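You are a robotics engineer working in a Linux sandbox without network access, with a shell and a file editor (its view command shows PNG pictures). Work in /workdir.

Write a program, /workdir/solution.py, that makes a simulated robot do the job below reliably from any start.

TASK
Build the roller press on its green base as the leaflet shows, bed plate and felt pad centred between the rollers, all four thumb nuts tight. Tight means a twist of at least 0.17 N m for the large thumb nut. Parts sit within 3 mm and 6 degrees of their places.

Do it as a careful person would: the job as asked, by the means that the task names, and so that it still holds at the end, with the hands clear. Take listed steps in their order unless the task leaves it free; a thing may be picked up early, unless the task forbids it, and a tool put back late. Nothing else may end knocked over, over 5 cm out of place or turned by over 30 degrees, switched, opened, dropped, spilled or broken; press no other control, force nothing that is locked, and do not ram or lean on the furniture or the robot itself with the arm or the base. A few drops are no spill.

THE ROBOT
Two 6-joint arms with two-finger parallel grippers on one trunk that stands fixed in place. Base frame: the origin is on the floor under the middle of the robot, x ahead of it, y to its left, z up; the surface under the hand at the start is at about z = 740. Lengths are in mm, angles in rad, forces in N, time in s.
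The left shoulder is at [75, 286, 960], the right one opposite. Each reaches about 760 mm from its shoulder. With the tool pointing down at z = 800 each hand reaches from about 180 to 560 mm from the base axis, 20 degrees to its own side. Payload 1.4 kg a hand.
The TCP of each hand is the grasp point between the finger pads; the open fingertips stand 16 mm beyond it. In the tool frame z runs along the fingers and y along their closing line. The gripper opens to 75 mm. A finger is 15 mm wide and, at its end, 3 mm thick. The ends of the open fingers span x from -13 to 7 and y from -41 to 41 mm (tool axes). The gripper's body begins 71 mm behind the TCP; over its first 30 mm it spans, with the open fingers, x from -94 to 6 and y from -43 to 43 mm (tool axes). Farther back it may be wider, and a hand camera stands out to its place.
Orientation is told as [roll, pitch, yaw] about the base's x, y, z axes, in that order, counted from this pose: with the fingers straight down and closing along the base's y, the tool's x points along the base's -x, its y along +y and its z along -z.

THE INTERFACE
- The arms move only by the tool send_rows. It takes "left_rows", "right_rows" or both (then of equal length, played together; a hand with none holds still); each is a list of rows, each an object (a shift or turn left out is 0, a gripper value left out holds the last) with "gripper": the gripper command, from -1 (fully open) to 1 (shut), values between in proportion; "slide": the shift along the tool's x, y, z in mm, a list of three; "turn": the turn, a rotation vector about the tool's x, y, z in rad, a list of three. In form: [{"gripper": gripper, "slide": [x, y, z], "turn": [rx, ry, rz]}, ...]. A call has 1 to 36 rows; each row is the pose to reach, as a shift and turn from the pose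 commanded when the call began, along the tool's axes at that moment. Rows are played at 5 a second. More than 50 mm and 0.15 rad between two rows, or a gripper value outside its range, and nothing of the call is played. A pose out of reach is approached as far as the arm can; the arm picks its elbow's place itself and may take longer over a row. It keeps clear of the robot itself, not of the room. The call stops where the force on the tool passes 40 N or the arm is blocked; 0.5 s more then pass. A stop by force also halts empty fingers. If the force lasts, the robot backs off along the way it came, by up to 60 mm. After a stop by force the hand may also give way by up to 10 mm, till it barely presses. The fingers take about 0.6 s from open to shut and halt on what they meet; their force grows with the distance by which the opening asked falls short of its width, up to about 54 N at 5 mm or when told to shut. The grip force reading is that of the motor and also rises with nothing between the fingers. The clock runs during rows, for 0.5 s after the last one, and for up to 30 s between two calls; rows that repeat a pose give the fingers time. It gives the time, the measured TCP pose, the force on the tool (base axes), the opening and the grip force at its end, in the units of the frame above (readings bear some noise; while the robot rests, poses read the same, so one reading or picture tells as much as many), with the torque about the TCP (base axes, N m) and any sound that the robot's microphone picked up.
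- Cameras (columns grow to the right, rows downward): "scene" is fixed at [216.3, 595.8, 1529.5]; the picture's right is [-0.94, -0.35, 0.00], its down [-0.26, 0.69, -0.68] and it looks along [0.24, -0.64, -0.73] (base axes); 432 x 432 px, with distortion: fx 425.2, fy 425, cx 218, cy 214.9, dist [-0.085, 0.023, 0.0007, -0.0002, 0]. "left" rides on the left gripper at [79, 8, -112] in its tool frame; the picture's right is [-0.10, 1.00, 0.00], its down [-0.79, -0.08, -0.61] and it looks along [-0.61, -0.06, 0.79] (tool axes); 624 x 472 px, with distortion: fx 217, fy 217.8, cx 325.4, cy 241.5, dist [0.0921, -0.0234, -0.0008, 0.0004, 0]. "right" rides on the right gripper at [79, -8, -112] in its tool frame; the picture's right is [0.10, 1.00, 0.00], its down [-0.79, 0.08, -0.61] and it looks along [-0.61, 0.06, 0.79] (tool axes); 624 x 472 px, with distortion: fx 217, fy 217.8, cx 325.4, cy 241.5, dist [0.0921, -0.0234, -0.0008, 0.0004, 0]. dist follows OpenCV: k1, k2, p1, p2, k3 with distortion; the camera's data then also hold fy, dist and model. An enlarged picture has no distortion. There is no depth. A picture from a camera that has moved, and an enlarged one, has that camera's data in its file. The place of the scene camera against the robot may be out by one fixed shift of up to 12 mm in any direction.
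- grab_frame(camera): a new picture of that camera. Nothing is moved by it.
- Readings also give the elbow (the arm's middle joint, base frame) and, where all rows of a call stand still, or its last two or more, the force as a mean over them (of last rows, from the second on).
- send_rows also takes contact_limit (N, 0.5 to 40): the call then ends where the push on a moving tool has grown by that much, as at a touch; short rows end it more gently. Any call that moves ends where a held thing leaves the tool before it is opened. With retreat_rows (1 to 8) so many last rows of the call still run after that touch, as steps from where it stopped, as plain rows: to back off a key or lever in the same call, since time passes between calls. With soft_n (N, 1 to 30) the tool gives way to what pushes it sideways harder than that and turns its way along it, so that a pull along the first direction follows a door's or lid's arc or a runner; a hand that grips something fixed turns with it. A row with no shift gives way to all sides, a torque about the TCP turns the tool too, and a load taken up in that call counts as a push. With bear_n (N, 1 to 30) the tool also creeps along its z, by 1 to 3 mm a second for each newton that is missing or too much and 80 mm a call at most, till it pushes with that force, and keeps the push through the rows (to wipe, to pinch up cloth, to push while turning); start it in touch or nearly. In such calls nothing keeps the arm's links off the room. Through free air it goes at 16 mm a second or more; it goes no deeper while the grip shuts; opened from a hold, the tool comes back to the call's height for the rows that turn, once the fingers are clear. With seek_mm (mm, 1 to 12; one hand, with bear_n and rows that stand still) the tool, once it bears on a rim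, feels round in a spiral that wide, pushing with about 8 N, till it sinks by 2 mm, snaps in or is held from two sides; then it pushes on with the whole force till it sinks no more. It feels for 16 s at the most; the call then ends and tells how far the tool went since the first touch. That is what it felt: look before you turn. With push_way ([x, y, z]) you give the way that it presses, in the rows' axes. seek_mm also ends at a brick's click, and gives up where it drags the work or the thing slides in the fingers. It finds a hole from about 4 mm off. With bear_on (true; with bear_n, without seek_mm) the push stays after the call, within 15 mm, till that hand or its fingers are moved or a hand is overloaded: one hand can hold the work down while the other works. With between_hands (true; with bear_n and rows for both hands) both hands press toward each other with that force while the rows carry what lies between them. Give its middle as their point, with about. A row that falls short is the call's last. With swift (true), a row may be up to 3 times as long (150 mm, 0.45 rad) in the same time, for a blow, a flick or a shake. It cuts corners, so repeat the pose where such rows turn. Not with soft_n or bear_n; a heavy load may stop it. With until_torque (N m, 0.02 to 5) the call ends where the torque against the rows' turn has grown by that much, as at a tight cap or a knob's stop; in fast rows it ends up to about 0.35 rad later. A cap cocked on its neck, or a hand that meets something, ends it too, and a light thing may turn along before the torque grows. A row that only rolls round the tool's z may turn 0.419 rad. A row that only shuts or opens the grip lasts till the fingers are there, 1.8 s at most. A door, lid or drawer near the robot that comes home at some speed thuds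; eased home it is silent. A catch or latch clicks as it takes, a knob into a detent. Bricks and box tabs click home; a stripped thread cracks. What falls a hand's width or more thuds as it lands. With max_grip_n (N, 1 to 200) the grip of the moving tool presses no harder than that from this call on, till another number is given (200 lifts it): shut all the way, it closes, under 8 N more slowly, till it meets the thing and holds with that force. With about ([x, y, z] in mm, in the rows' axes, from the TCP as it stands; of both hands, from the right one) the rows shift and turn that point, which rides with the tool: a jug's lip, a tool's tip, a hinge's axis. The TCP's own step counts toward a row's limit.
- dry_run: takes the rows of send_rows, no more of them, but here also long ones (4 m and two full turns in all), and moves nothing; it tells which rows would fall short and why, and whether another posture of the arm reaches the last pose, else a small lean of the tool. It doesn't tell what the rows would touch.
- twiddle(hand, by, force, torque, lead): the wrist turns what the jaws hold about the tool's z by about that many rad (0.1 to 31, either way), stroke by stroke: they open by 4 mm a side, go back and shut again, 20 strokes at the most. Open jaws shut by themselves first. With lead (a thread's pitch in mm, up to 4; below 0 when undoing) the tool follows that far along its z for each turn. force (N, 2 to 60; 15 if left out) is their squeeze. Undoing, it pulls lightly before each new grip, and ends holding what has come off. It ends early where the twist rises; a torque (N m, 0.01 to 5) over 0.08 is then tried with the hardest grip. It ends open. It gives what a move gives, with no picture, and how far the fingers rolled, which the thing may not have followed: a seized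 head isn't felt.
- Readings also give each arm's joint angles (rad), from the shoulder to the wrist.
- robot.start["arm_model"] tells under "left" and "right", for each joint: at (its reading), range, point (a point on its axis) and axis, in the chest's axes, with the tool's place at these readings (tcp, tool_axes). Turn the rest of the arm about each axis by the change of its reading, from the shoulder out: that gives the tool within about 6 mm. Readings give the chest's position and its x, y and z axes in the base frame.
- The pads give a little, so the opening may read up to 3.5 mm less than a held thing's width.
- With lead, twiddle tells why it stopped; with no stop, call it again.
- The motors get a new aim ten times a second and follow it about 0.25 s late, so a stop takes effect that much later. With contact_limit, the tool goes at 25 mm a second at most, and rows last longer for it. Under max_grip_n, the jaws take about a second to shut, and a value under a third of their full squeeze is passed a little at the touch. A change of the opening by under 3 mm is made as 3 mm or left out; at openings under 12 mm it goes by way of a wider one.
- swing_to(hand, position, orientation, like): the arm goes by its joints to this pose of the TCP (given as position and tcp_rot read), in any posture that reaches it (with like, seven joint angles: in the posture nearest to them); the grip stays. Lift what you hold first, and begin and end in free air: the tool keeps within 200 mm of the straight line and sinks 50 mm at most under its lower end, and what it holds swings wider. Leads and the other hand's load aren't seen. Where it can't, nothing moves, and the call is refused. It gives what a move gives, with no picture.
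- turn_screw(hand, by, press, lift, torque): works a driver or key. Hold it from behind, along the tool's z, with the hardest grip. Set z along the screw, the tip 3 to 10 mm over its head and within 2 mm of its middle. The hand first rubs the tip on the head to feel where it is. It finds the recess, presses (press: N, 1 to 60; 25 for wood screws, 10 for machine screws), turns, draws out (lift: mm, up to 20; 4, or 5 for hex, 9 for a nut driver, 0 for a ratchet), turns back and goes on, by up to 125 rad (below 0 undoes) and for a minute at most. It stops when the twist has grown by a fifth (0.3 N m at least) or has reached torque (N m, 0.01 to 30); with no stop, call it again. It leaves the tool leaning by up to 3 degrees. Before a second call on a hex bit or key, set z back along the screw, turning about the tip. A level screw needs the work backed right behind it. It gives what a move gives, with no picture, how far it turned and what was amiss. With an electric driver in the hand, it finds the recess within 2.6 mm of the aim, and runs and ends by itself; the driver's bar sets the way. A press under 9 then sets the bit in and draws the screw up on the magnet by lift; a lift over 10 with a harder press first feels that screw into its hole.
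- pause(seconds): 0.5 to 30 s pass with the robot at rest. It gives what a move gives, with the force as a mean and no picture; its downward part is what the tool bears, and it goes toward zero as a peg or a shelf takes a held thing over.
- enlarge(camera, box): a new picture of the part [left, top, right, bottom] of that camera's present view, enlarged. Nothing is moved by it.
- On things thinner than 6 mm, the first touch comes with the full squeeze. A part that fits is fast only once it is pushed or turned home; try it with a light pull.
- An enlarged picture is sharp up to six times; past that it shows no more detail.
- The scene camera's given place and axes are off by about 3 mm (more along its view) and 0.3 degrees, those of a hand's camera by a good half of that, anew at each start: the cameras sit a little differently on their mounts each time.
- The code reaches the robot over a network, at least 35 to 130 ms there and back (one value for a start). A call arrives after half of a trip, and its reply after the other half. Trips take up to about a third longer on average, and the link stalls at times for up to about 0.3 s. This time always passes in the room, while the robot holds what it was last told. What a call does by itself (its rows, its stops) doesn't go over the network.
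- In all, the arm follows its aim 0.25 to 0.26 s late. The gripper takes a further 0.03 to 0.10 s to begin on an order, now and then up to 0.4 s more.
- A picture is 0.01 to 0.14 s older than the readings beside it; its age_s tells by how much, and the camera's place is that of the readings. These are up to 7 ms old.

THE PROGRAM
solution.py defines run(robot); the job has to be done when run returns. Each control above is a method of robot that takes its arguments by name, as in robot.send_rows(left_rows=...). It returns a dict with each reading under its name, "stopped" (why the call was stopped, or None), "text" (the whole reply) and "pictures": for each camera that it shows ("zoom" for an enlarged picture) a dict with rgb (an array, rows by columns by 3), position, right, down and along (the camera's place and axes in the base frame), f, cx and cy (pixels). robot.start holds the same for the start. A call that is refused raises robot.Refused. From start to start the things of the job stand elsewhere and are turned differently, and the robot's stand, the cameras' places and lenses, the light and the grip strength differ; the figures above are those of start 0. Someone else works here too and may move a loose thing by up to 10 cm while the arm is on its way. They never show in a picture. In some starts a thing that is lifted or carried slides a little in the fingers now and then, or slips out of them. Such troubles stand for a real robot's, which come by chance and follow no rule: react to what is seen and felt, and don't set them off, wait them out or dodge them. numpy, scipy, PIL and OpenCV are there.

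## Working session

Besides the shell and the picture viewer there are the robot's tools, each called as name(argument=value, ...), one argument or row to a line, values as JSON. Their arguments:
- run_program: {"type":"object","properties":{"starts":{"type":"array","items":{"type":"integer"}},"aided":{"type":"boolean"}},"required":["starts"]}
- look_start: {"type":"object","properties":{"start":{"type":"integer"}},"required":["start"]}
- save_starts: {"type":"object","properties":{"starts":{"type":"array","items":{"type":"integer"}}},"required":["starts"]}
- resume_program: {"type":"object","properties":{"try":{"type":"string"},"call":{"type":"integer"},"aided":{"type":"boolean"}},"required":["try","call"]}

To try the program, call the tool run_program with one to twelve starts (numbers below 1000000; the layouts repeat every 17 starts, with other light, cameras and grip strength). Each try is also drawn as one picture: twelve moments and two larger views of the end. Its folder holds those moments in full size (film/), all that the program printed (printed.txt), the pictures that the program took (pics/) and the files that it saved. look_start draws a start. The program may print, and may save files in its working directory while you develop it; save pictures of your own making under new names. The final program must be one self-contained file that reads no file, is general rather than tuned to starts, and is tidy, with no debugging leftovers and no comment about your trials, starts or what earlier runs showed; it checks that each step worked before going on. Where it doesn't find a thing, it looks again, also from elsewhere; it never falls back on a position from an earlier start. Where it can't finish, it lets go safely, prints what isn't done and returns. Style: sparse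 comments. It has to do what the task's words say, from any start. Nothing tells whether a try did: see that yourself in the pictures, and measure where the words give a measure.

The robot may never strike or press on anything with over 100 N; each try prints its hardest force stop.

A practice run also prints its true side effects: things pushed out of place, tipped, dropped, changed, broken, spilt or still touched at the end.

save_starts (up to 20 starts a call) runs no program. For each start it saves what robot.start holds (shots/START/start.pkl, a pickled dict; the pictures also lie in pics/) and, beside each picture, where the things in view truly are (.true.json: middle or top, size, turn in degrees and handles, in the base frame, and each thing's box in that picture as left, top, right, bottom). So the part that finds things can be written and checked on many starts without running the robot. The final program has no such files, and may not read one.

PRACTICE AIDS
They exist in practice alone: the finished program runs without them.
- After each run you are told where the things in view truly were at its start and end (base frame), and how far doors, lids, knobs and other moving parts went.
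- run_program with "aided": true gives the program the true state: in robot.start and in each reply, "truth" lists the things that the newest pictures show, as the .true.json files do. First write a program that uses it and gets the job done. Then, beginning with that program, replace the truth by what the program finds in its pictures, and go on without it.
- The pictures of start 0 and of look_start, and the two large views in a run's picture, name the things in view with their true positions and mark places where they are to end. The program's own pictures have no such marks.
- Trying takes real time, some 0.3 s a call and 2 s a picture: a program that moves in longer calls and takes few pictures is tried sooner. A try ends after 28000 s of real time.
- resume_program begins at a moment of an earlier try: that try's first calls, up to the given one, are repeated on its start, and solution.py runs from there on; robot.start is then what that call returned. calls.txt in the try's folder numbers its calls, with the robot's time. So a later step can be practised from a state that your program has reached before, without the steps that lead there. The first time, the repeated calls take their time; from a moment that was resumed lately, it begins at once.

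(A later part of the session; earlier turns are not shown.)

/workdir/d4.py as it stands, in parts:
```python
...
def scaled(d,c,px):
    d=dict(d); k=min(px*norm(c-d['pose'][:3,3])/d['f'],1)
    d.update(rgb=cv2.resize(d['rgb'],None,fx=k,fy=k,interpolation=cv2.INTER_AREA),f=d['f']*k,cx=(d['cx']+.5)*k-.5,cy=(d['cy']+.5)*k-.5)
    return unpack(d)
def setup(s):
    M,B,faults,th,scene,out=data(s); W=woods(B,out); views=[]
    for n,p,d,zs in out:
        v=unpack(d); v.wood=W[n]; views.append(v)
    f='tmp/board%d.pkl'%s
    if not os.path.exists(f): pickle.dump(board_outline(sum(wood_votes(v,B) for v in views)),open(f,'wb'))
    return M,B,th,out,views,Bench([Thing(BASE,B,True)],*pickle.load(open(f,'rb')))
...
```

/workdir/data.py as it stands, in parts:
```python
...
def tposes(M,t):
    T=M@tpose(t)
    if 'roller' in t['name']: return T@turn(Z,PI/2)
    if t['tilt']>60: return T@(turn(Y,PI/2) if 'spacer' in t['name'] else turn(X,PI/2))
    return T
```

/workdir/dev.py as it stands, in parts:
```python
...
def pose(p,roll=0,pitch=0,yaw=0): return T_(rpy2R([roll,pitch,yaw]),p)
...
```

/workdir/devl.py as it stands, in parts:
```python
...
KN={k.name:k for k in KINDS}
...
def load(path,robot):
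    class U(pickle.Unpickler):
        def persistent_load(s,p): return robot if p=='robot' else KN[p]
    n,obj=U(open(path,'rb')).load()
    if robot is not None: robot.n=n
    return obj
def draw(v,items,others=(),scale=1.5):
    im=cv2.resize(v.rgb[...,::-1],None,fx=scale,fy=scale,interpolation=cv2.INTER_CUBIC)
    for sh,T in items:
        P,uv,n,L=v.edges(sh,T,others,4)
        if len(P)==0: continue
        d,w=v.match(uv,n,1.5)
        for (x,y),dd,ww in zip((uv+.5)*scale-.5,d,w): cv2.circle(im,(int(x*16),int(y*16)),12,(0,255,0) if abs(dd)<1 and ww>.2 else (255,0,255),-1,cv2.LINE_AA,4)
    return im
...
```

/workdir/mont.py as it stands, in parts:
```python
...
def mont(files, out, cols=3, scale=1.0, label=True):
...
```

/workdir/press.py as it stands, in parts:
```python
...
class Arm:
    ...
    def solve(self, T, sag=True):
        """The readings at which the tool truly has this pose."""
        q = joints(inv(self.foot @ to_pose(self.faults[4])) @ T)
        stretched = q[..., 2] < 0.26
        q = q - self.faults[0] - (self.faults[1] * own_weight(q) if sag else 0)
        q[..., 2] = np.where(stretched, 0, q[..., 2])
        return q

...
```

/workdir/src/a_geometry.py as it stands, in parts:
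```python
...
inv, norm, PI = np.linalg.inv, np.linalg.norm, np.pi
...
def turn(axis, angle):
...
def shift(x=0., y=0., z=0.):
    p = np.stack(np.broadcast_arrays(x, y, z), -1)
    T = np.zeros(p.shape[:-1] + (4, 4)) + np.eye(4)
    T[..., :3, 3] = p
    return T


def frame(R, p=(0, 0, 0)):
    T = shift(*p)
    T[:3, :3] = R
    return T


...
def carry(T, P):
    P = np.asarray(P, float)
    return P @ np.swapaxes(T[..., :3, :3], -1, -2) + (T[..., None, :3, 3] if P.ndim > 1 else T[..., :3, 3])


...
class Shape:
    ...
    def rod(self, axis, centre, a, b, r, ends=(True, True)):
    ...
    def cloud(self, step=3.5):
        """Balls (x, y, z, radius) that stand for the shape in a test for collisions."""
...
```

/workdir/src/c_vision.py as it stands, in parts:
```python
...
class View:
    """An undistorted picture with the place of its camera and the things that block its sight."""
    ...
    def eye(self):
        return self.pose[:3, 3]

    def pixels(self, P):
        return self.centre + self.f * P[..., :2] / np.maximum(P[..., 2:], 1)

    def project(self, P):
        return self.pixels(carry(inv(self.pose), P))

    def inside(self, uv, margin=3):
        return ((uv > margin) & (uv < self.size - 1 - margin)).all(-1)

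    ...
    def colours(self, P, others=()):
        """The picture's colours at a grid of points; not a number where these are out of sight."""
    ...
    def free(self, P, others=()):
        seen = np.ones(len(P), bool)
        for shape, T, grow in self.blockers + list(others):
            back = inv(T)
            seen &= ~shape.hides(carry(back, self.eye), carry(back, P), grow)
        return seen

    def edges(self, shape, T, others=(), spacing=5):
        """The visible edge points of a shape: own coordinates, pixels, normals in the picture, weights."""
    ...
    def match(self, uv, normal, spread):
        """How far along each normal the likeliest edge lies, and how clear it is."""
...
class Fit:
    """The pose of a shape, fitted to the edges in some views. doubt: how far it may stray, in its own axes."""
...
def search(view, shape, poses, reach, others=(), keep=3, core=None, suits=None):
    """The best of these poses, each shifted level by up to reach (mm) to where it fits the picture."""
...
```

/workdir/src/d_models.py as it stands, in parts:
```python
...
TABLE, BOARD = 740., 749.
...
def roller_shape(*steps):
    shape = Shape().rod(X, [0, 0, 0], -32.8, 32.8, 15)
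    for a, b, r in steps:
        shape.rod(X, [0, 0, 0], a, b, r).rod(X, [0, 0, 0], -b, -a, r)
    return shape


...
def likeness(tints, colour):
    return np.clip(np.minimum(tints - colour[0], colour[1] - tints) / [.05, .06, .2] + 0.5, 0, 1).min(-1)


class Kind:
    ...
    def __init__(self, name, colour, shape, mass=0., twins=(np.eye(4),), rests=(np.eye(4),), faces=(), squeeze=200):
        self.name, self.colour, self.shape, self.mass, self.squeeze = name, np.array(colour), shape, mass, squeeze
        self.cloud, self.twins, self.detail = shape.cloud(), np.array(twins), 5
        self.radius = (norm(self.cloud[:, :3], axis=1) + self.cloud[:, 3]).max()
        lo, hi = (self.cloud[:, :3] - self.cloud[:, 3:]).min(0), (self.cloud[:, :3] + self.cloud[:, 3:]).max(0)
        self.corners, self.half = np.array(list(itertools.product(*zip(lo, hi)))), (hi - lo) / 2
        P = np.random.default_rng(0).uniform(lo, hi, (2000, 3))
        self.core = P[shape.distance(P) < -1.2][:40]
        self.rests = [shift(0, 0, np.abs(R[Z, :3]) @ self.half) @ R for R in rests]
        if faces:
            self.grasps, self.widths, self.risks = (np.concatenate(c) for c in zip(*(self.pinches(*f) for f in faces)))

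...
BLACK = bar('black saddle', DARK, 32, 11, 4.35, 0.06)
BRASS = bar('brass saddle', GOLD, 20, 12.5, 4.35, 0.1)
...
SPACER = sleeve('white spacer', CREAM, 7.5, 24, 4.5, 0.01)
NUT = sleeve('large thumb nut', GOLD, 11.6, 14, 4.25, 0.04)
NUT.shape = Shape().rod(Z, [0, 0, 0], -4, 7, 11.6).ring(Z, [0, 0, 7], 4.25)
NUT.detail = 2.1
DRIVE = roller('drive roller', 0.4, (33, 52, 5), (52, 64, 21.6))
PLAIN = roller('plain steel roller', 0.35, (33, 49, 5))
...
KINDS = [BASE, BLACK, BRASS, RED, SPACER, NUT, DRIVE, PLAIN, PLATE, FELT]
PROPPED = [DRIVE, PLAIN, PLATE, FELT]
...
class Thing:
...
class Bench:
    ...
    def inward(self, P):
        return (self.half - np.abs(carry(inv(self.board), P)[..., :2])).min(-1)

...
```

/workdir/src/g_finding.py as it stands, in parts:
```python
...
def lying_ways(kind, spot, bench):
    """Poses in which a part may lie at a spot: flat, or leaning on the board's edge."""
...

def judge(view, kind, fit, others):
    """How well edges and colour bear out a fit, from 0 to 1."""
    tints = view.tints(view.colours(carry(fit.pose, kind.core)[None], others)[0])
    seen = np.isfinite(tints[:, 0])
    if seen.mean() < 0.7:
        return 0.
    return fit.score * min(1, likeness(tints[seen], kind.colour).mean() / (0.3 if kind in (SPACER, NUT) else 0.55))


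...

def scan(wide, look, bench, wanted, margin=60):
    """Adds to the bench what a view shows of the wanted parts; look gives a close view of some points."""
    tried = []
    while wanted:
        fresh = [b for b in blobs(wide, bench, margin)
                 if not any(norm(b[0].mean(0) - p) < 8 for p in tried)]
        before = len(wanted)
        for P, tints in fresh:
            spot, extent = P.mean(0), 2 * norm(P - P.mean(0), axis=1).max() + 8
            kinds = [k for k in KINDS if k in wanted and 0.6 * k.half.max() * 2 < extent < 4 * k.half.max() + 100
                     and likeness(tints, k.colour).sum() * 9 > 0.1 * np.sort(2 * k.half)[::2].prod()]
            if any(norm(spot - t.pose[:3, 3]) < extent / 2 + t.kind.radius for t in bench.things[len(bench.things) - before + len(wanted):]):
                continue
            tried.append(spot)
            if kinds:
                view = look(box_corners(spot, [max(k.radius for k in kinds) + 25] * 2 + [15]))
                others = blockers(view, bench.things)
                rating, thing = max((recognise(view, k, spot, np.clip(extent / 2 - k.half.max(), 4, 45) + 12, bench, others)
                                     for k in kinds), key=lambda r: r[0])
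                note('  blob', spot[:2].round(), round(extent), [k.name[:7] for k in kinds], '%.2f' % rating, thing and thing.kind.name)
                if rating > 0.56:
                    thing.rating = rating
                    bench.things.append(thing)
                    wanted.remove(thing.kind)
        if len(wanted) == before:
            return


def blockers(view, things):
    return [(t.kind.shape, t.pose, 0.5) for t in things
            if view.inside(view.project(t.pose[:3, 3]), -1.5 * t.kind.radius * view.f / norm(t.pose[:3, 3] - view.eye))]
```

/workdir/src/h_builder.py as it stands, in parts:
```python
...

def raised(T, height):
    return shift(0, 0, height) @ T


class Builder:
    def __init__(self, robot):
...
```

View /workdir/tmp/a.png

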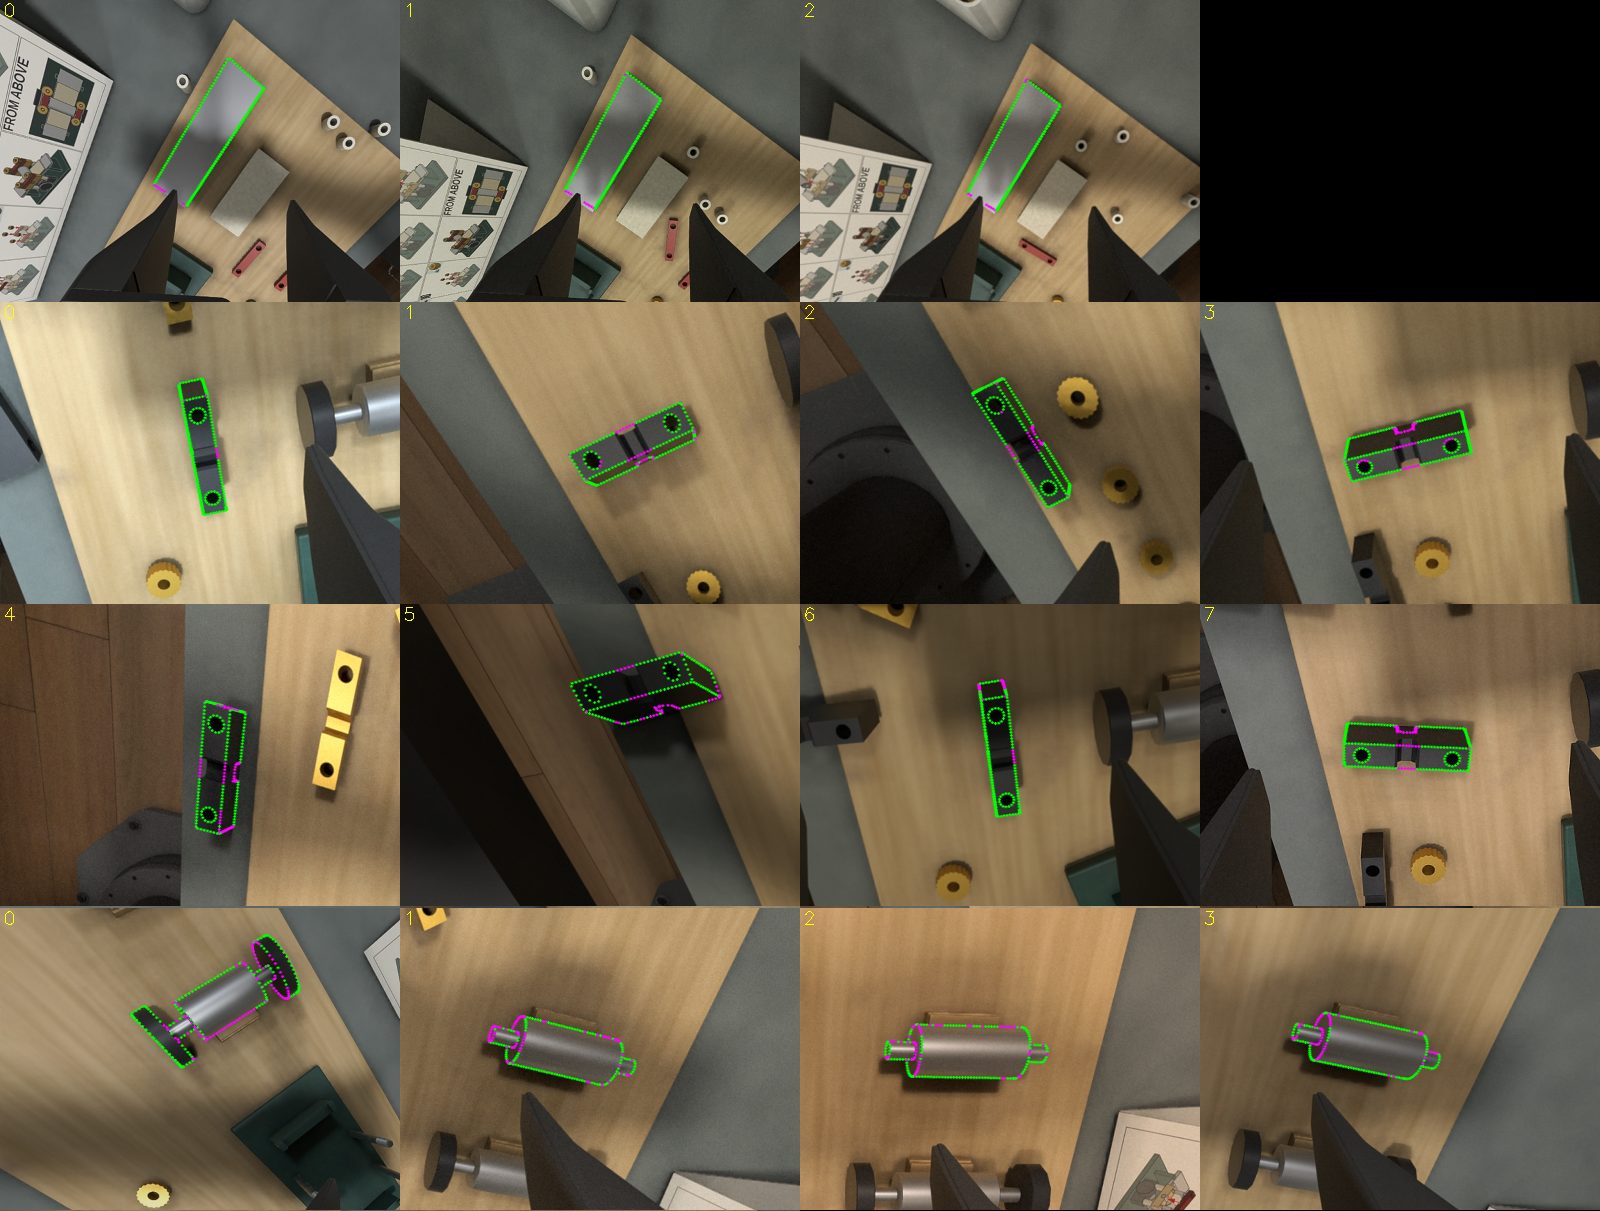

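```bash
cd /workdir; python - <<'E'
import re
p='src/g_finding.py'; s=open(p).read()
a=s.index('def judge'); b=s.index('def scan')
s=s[:a]+'''def judge(view, kind, T, others):
    """How well edges on all sides and colour bear out a pose, from 0 to 1, and how many more edges are found than missed."""
    _, uv, n, w = view.edges(kind.shape, T, others)
    tints = view.tints(view.colours(carry(T, kind.core)[None], others)[0])
    seen, ends = np.isfinite(tints[:, 0]), carry(T, kind.corners * 0.9)
    if seen.mean() < 0.8 or len(uv) < 12 or not (view.inside(view.project(ends)) & view.free(ends)).all():
        return 0., 0.
    offset, clear = view.match(uv, n, 1.2)
    hit = np.minimum(1, 2 * clear) * (np.abs(offset) < 1.2)
    r = np.linalg.svd(uv - uv.mean(0), full_matrices=False)[0] * np.sqrt(len(uv))
    J = np.c_[n, n[:, :1] * r, n[:, 1:] * r]
    found, possible = (J.T @ (J * k[:, None]) / w.sum() + 0.01 * np.eye(6) for k in (w * hit, w))
    weakest = np.linalg.eigvals(np.linalg.solve(possible, found)).real.min()
    colour = likeness(tints[seen], kind.colour).mean()
    FEAT.append((kind, T, w @ hit / w.sum(), weakest, colour))
    return (0.7 * w @ hit / w.sum() + 0.3 * weakest) * min(1, colour / (0.3 if kind in (SPACER, NUT) else 0.55)), w @ (hit - 0.4)


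FEAT = []


def settle(view, thing, others, starts=(), spreads=(5, 3, 2, 1.5, 1.2)):
    """Fits a thing that lies flat, or one that leans, from a rough pose."""
    up = np.abs(thing.pose[Z, :3])
    height = 8 if thing.kind in PROPPED else 1 if thing.flat else 6
    doubt = np.r_[20 - (20 - height) * up, 0.015 + 0.2 * np.maximum(up, 0.7 * (not thing.flat))]
    return max((Fit([view], thing.kind.shape, T, doubt, others, spreads, thing.pose) for T in [thing.pose, *starts]),
               key=lambda f: f.score)


def recognise(view, kind, spot, reach, bench, others):
    """The best fit of a part near a spot, as a rating and a thing."""
    view = view.coarser(kind.detail * norm(spot - view.eye) / view.f)
    suits = likeness(view.tints(cv2.blur(view.rgb.astype(np.float32), (3, 3))), kind.colour)
    ways, best = lying_ways(kind, spot, bench), (0., None)
    for flat in (True, False):
        poses = [raised(T, 6 * (kind in PROPPED)) for T, level in ways if level == flat]
        for T in search(view, kind.shape, poses, reach, others, 5, kind.core, suits):
            T = settle(view, Thing(kind, T, flat), others).pose
            P = carry(T, kind.cloud[:, :3])
            aloft = (P[:, Z] - kind.cloud[:, 3] - np.where(bench.inward(P) > 4, BOARD, TABLE)).min()
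            propped = flat and bench.inward(T[:3, 3]) > -4
            sides = [(*judge(view, kind, U, others), U) for U in [T, T @ turn(X, PI)][:1 + (kind in (BLACK, BRASS))]]
            rating, _, T = max(sides, key=lambda s: s[1] + 2 * s[2][Z, Z])
            rating -= 0.04 * (not flat) + 0.05 * max(-3 - aloft, aloft - 3 - 10 * propped, 0)
            if rating > best[0]:
                best = rating, Thing(kind, T, flat)
    return best


'''+s[b:]
open(p,'w').write(s)
p='src/c_vision.py'; s=open(p).read()
s=s.replace('''    def pixels(self, P):''','''    def coarser(self, scale):
        if scale > 0.85:
            return self
        cx, cy = (self.centre + 0.5) * scale - 0.5
        rgb = cv2.resize(self.rgb, None, fx=scale, fy=scale, interpolation=cv2.INTER_AREA)
        return View(dict(rgb=rgb, f=self.f * scale, cx=cx, cy=cy), self.pose, self.blockers, self.wood)

    def pixels(self, P):''')
open(p,'w').write(s)
p='src/a_geometry.py'; s=open(p).read()
s=s.replace('''def frame(R''','''def raised(T, height):
    return shift(0, 0, height) @ T


def frame(R''')
open(p,'w').write(s)
p='src/h_builder.py'; s=open(p).read()
s=s.replace('''def raised(T, height):
    return shift(0, 0, height) @ T


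''','')
open(p,'w').write(s)
p='src/d_models.py'; s=open(p).read()
s=s.replace('''        shape.rod(X, [0, 0, 0], a, b, r).rod(X, [0, 0, 0], -b, -a, r)''','''        shape.rod(X, [0, 0, 0], a, b, r, (r > 15, True)).rod(X, [0, 0, 0], -b, -a, r, (True, r > 15))''')
s=s.replace("np.array(twins), 5","np.array(twins), 2.2").replace("NUT.detail = 2.1","NUT.detail = 1.6")
open(p,'w').write(s)
E
./build.sh; cat > d5.py <<'E'
from d4 import *
# true and false ratings for all kinds
out_=[]; rng=np.random.default_rng(0)
for s in [int(a) for a in sys.argv[2:]]:
    M,B,th,out,views,bench=setup(s); done=set()
    for v,o in zip(views,out):
        for t,d in o[3]:
            c=carry(M,t['centre']); w=scaled(d,c,2.2); w.wood=v.wood; others=blockers(w,bench.things); true=KN[t['name']]
            P=carry(tposes(M,t),true.corners*1.1)
            if not (w.free(P,others)&w.inside(w.project(P))).all(): continue
            for kind in KINDS[1:]:
                if kind is not true and (kind.radius>2*true.radius+20 or rng.uniform()<.6): continue
                FEAT.clear(); r,x=recognise(w,kind,c+np.r_[rng.uniform(-8,8,2),0],18 if kind is true else 35,bench,others)
                if x is None:
                    if kind is true: out_.append((s,kind.name,True,0,0,0,0,np.zeros(3),0,0,None))
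                    continue
                f=[f for f in FEAT if f[1] is x.pose][0]
                u=min((u for u in th if u['name']==kind.name),key=lambda u:norm(carry(M,u['centre'])-x.pose[:3,3]),default=t); e=x.pose[:3,3]-carry(M,u['centre'])
                tilt=np.degrees(np.arccos(np.clip(x.pose[2,2],-1,1))); tl=min(tilt,180-tilt) if len(kind.twins)>2 else tilt
                if kind in (DRIVE,PLAIN): tl=np.degrees(np.arcsin(abs(x.pose[2,0]))); u=dict(u,tilt=0)
                im=draw(w,[(kind.shape,x.pose)],others,320/w.size[0])
                out_.append((s,kind.name,kind is true,r,*f[2:],e,tl,u['tilt'],im if (kind is true and (r<.68 or norm(e)>7 or abs(tl-u['tilt'])>6)) or (kind is not true and r>.45 and norm(e)>12) else None))
pickle.dump(out_,open('tmp/d5_%s.pkl'%sys.argv[1],'wb'))
E
cat > d6.py <<'E'
from devl import *
from mont import mont
R=pickle.load(open('tmp/d5_a.pkl','rb'))+pickle.load(open('tmp/d5_b.pkl','rb')); ims=[]
for k in KINDS[1:]:
    T=[r for r in R if r[1]==k.name and r[2]]; F=[r for r in R if r[1]==k.name and not r[2] and norm(r[7])>12]
    print(k.name,len(T),np.percentile([r[3] for r in T],[0,10,50]).round(2),'false',np.sort([r[3] for r in F])[-4:].round(2))
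    for r in sorted([r for r in T+F if r[-1] is not None],key=lambda r:r[3] if r[2] else 1-r[3])[:7]:
        print('   ',len(ims),r[0],r[2],np.round(r[3:7],2),r[7].round(),round(r[8]),r[9]); cv2.putText(r[-1],str(len(ims)),(3,16),0,.6,(0,255,255),1); ims.append(r[-1])
mont(ims[:30],'tmp/a.png',5)
E
export OMP_NUM_THREADS=1; time (python d5.py a 0 2 4 6 8 10 12 14 16 & python d5.py b 1 3 5 7 9 11 13 15; wait); python d6.py
```

```text
black saddle 35 [0.51 0.66 0.77] false [0.34 0.36 0.38 0.44]
    0 8 True [0.51 0.83 0.69 0.38] [-1.  1. -0.] 11 11
    1 6 True [0.62 0.75 0.31 0.87] [0. 0. 0.] 90 90
    2 4 True [0.63 0.82 0.62 0.48] [1. 0. 0.] 13 13
    3 15 True [0.65 0.69 0.55 0.93] [ 2. -2.  0.] 90 90
    4 15 True [0.67 0.79 0.54 0.64] [ 1. -2. -0.] 11 11
    5 2 True [0.67 0.91 0.79 0.42] [ 1.  1. -0.] 0 0
    6 10 True [0.67 0.86 0.7  0.48] [ 1. -0. -0.] 11 11
brass saddle 45 [0.39 0.71 0.8 ] false [0.29 0.31 0.35 0.38]
    7 14 True [0.39 0.46 0.22 0.83] [3. 1. 0.] 0 0
    8 11 True [0.5  0.6  0.41 0.98] [1. 1. 1.] 3 0
    9 3 True [0.58 0.64 0.44 0.92] [-2. -1.  0.] 1 0
    10 9 True [0.62 0.77 0.42 0.95] [1. 1. 1.] 4 0
red bar 45 [0.39 0.44 0.83] false [0.06 0.16 0.17 0.2 ]
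    11 11 True [0.39 0.44 0.27 0.97] [ 2.  1. -0.] 0 0
    12 0 True [0.42 0.48 0.27 0.84] [ 2. -2. -0.] 0 0
    13 12 True [0.42 0.59 0.02 0.9 ] [ 1. -1.  2.] 89 0
    14 6 True [0.43 0.54 0.19 0.88] [ 1. -0.  0.] 0 0
    15 2 True [0.44 0.54 0.21 0.86] [-0. -1. -0.] 0 0
    16 0 True [0.44 0.54 0.21 0.9 ] [ 3. -0. -0.] 0 0
    17 0 True [0.45 0.53 0.28 0.8 ] [ 2. -1. -0.] 0 0
white spacer 110 [0.31 0.76 0.87] false [0.31 0.32 0.33 0.34]
    18 15 True [0.31 0.44 0.02 0.41] [ 5. 10. -5.] 90 0
    19 12 True [0.67 0.8  0.36 0.54] [-1. -1.  0.] 0 0
large thumb nut 22 [0.69 0.77 0.86] false [0.53 0.55 0.58 0.6 ]
    20 4 False [0.6  0.78 0.2  0.97] [-28. 284.   5.] 90 0
    21 15 False [0.58 0.74 0.19 1.  ] [-23. 240.   5.] 90 0
    22 7 False [0.55 0.7  0.19 0.69] [ 38. 224.   5.] 90 0
    23 12 False [0.53 0.7  0.14 0.65] [ 31. 230.   5.] 90 0
    24 12 False [0.52 0.66 0.19 0.84] [-27. 243.   5.] 90 0
    25 6 False [0.47 0.6  0.17 0.51] [ -9. 222.   5.] 90 0
drive roller 9 [0.42 0.61 0.76] false [0.26 0.26 0.27 0.28]
    26 15 True [0.42 0.49 0.26 0.96] [-1.  0. -0.] 0 0
    27 16 True [0.66 0.75 0.45 0.95] [ 0. -0. -2.] 0 0
    28 0 True [0.67 0.74 0.53 0.92] [ 0. -0. -1.] 0 0
plain steel roller 17 [0.53 0.63 0.68] false [0.33 0.53 0.64 0.66]
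    29 9 False [0.66 0.77 0.41 0.91] [  2. -93.  -2.] 0 0
    30 7 False [0.64 0.73 0.42 0.91] [  3. -92.  -1.] 0 0
    31 3 False [0.53 0.61 0.35 0.9 ] [ -3. -92.  -1.] 0 0
    32 15 True [0.53 0.6  0.36 0.92] [0. 1. 0.] 0 0
    33 3 True [0.59 0.65 0.44 0.87] [-1.  0.  1.] 0 0
    34 11 True [0.66 0.72 0.53 0.91] [ 1.  1. -2.] 0 0
    35 5 True [0.66 0.77 0.4  0.9 ] [ 0.  2. -1.] 1 0
press bed plate 9 [0.58 0.66 0.85] false [0.12 0.13 0.13 0.25]
    36 2 True [0.58 0.78 0.09 1.  ] [ 1. -1. -4.] 0 0
hard felt pad 7 [0.68 0.68 0.85] false [0.12 0.12 0.21 0.23]
    37 1 True [0.68 0.74 0.52 1.  ] [ 0. -1. -3.] 0 0
real	3m29.463s
user	6m9.628s
sys	0m1.062s
```

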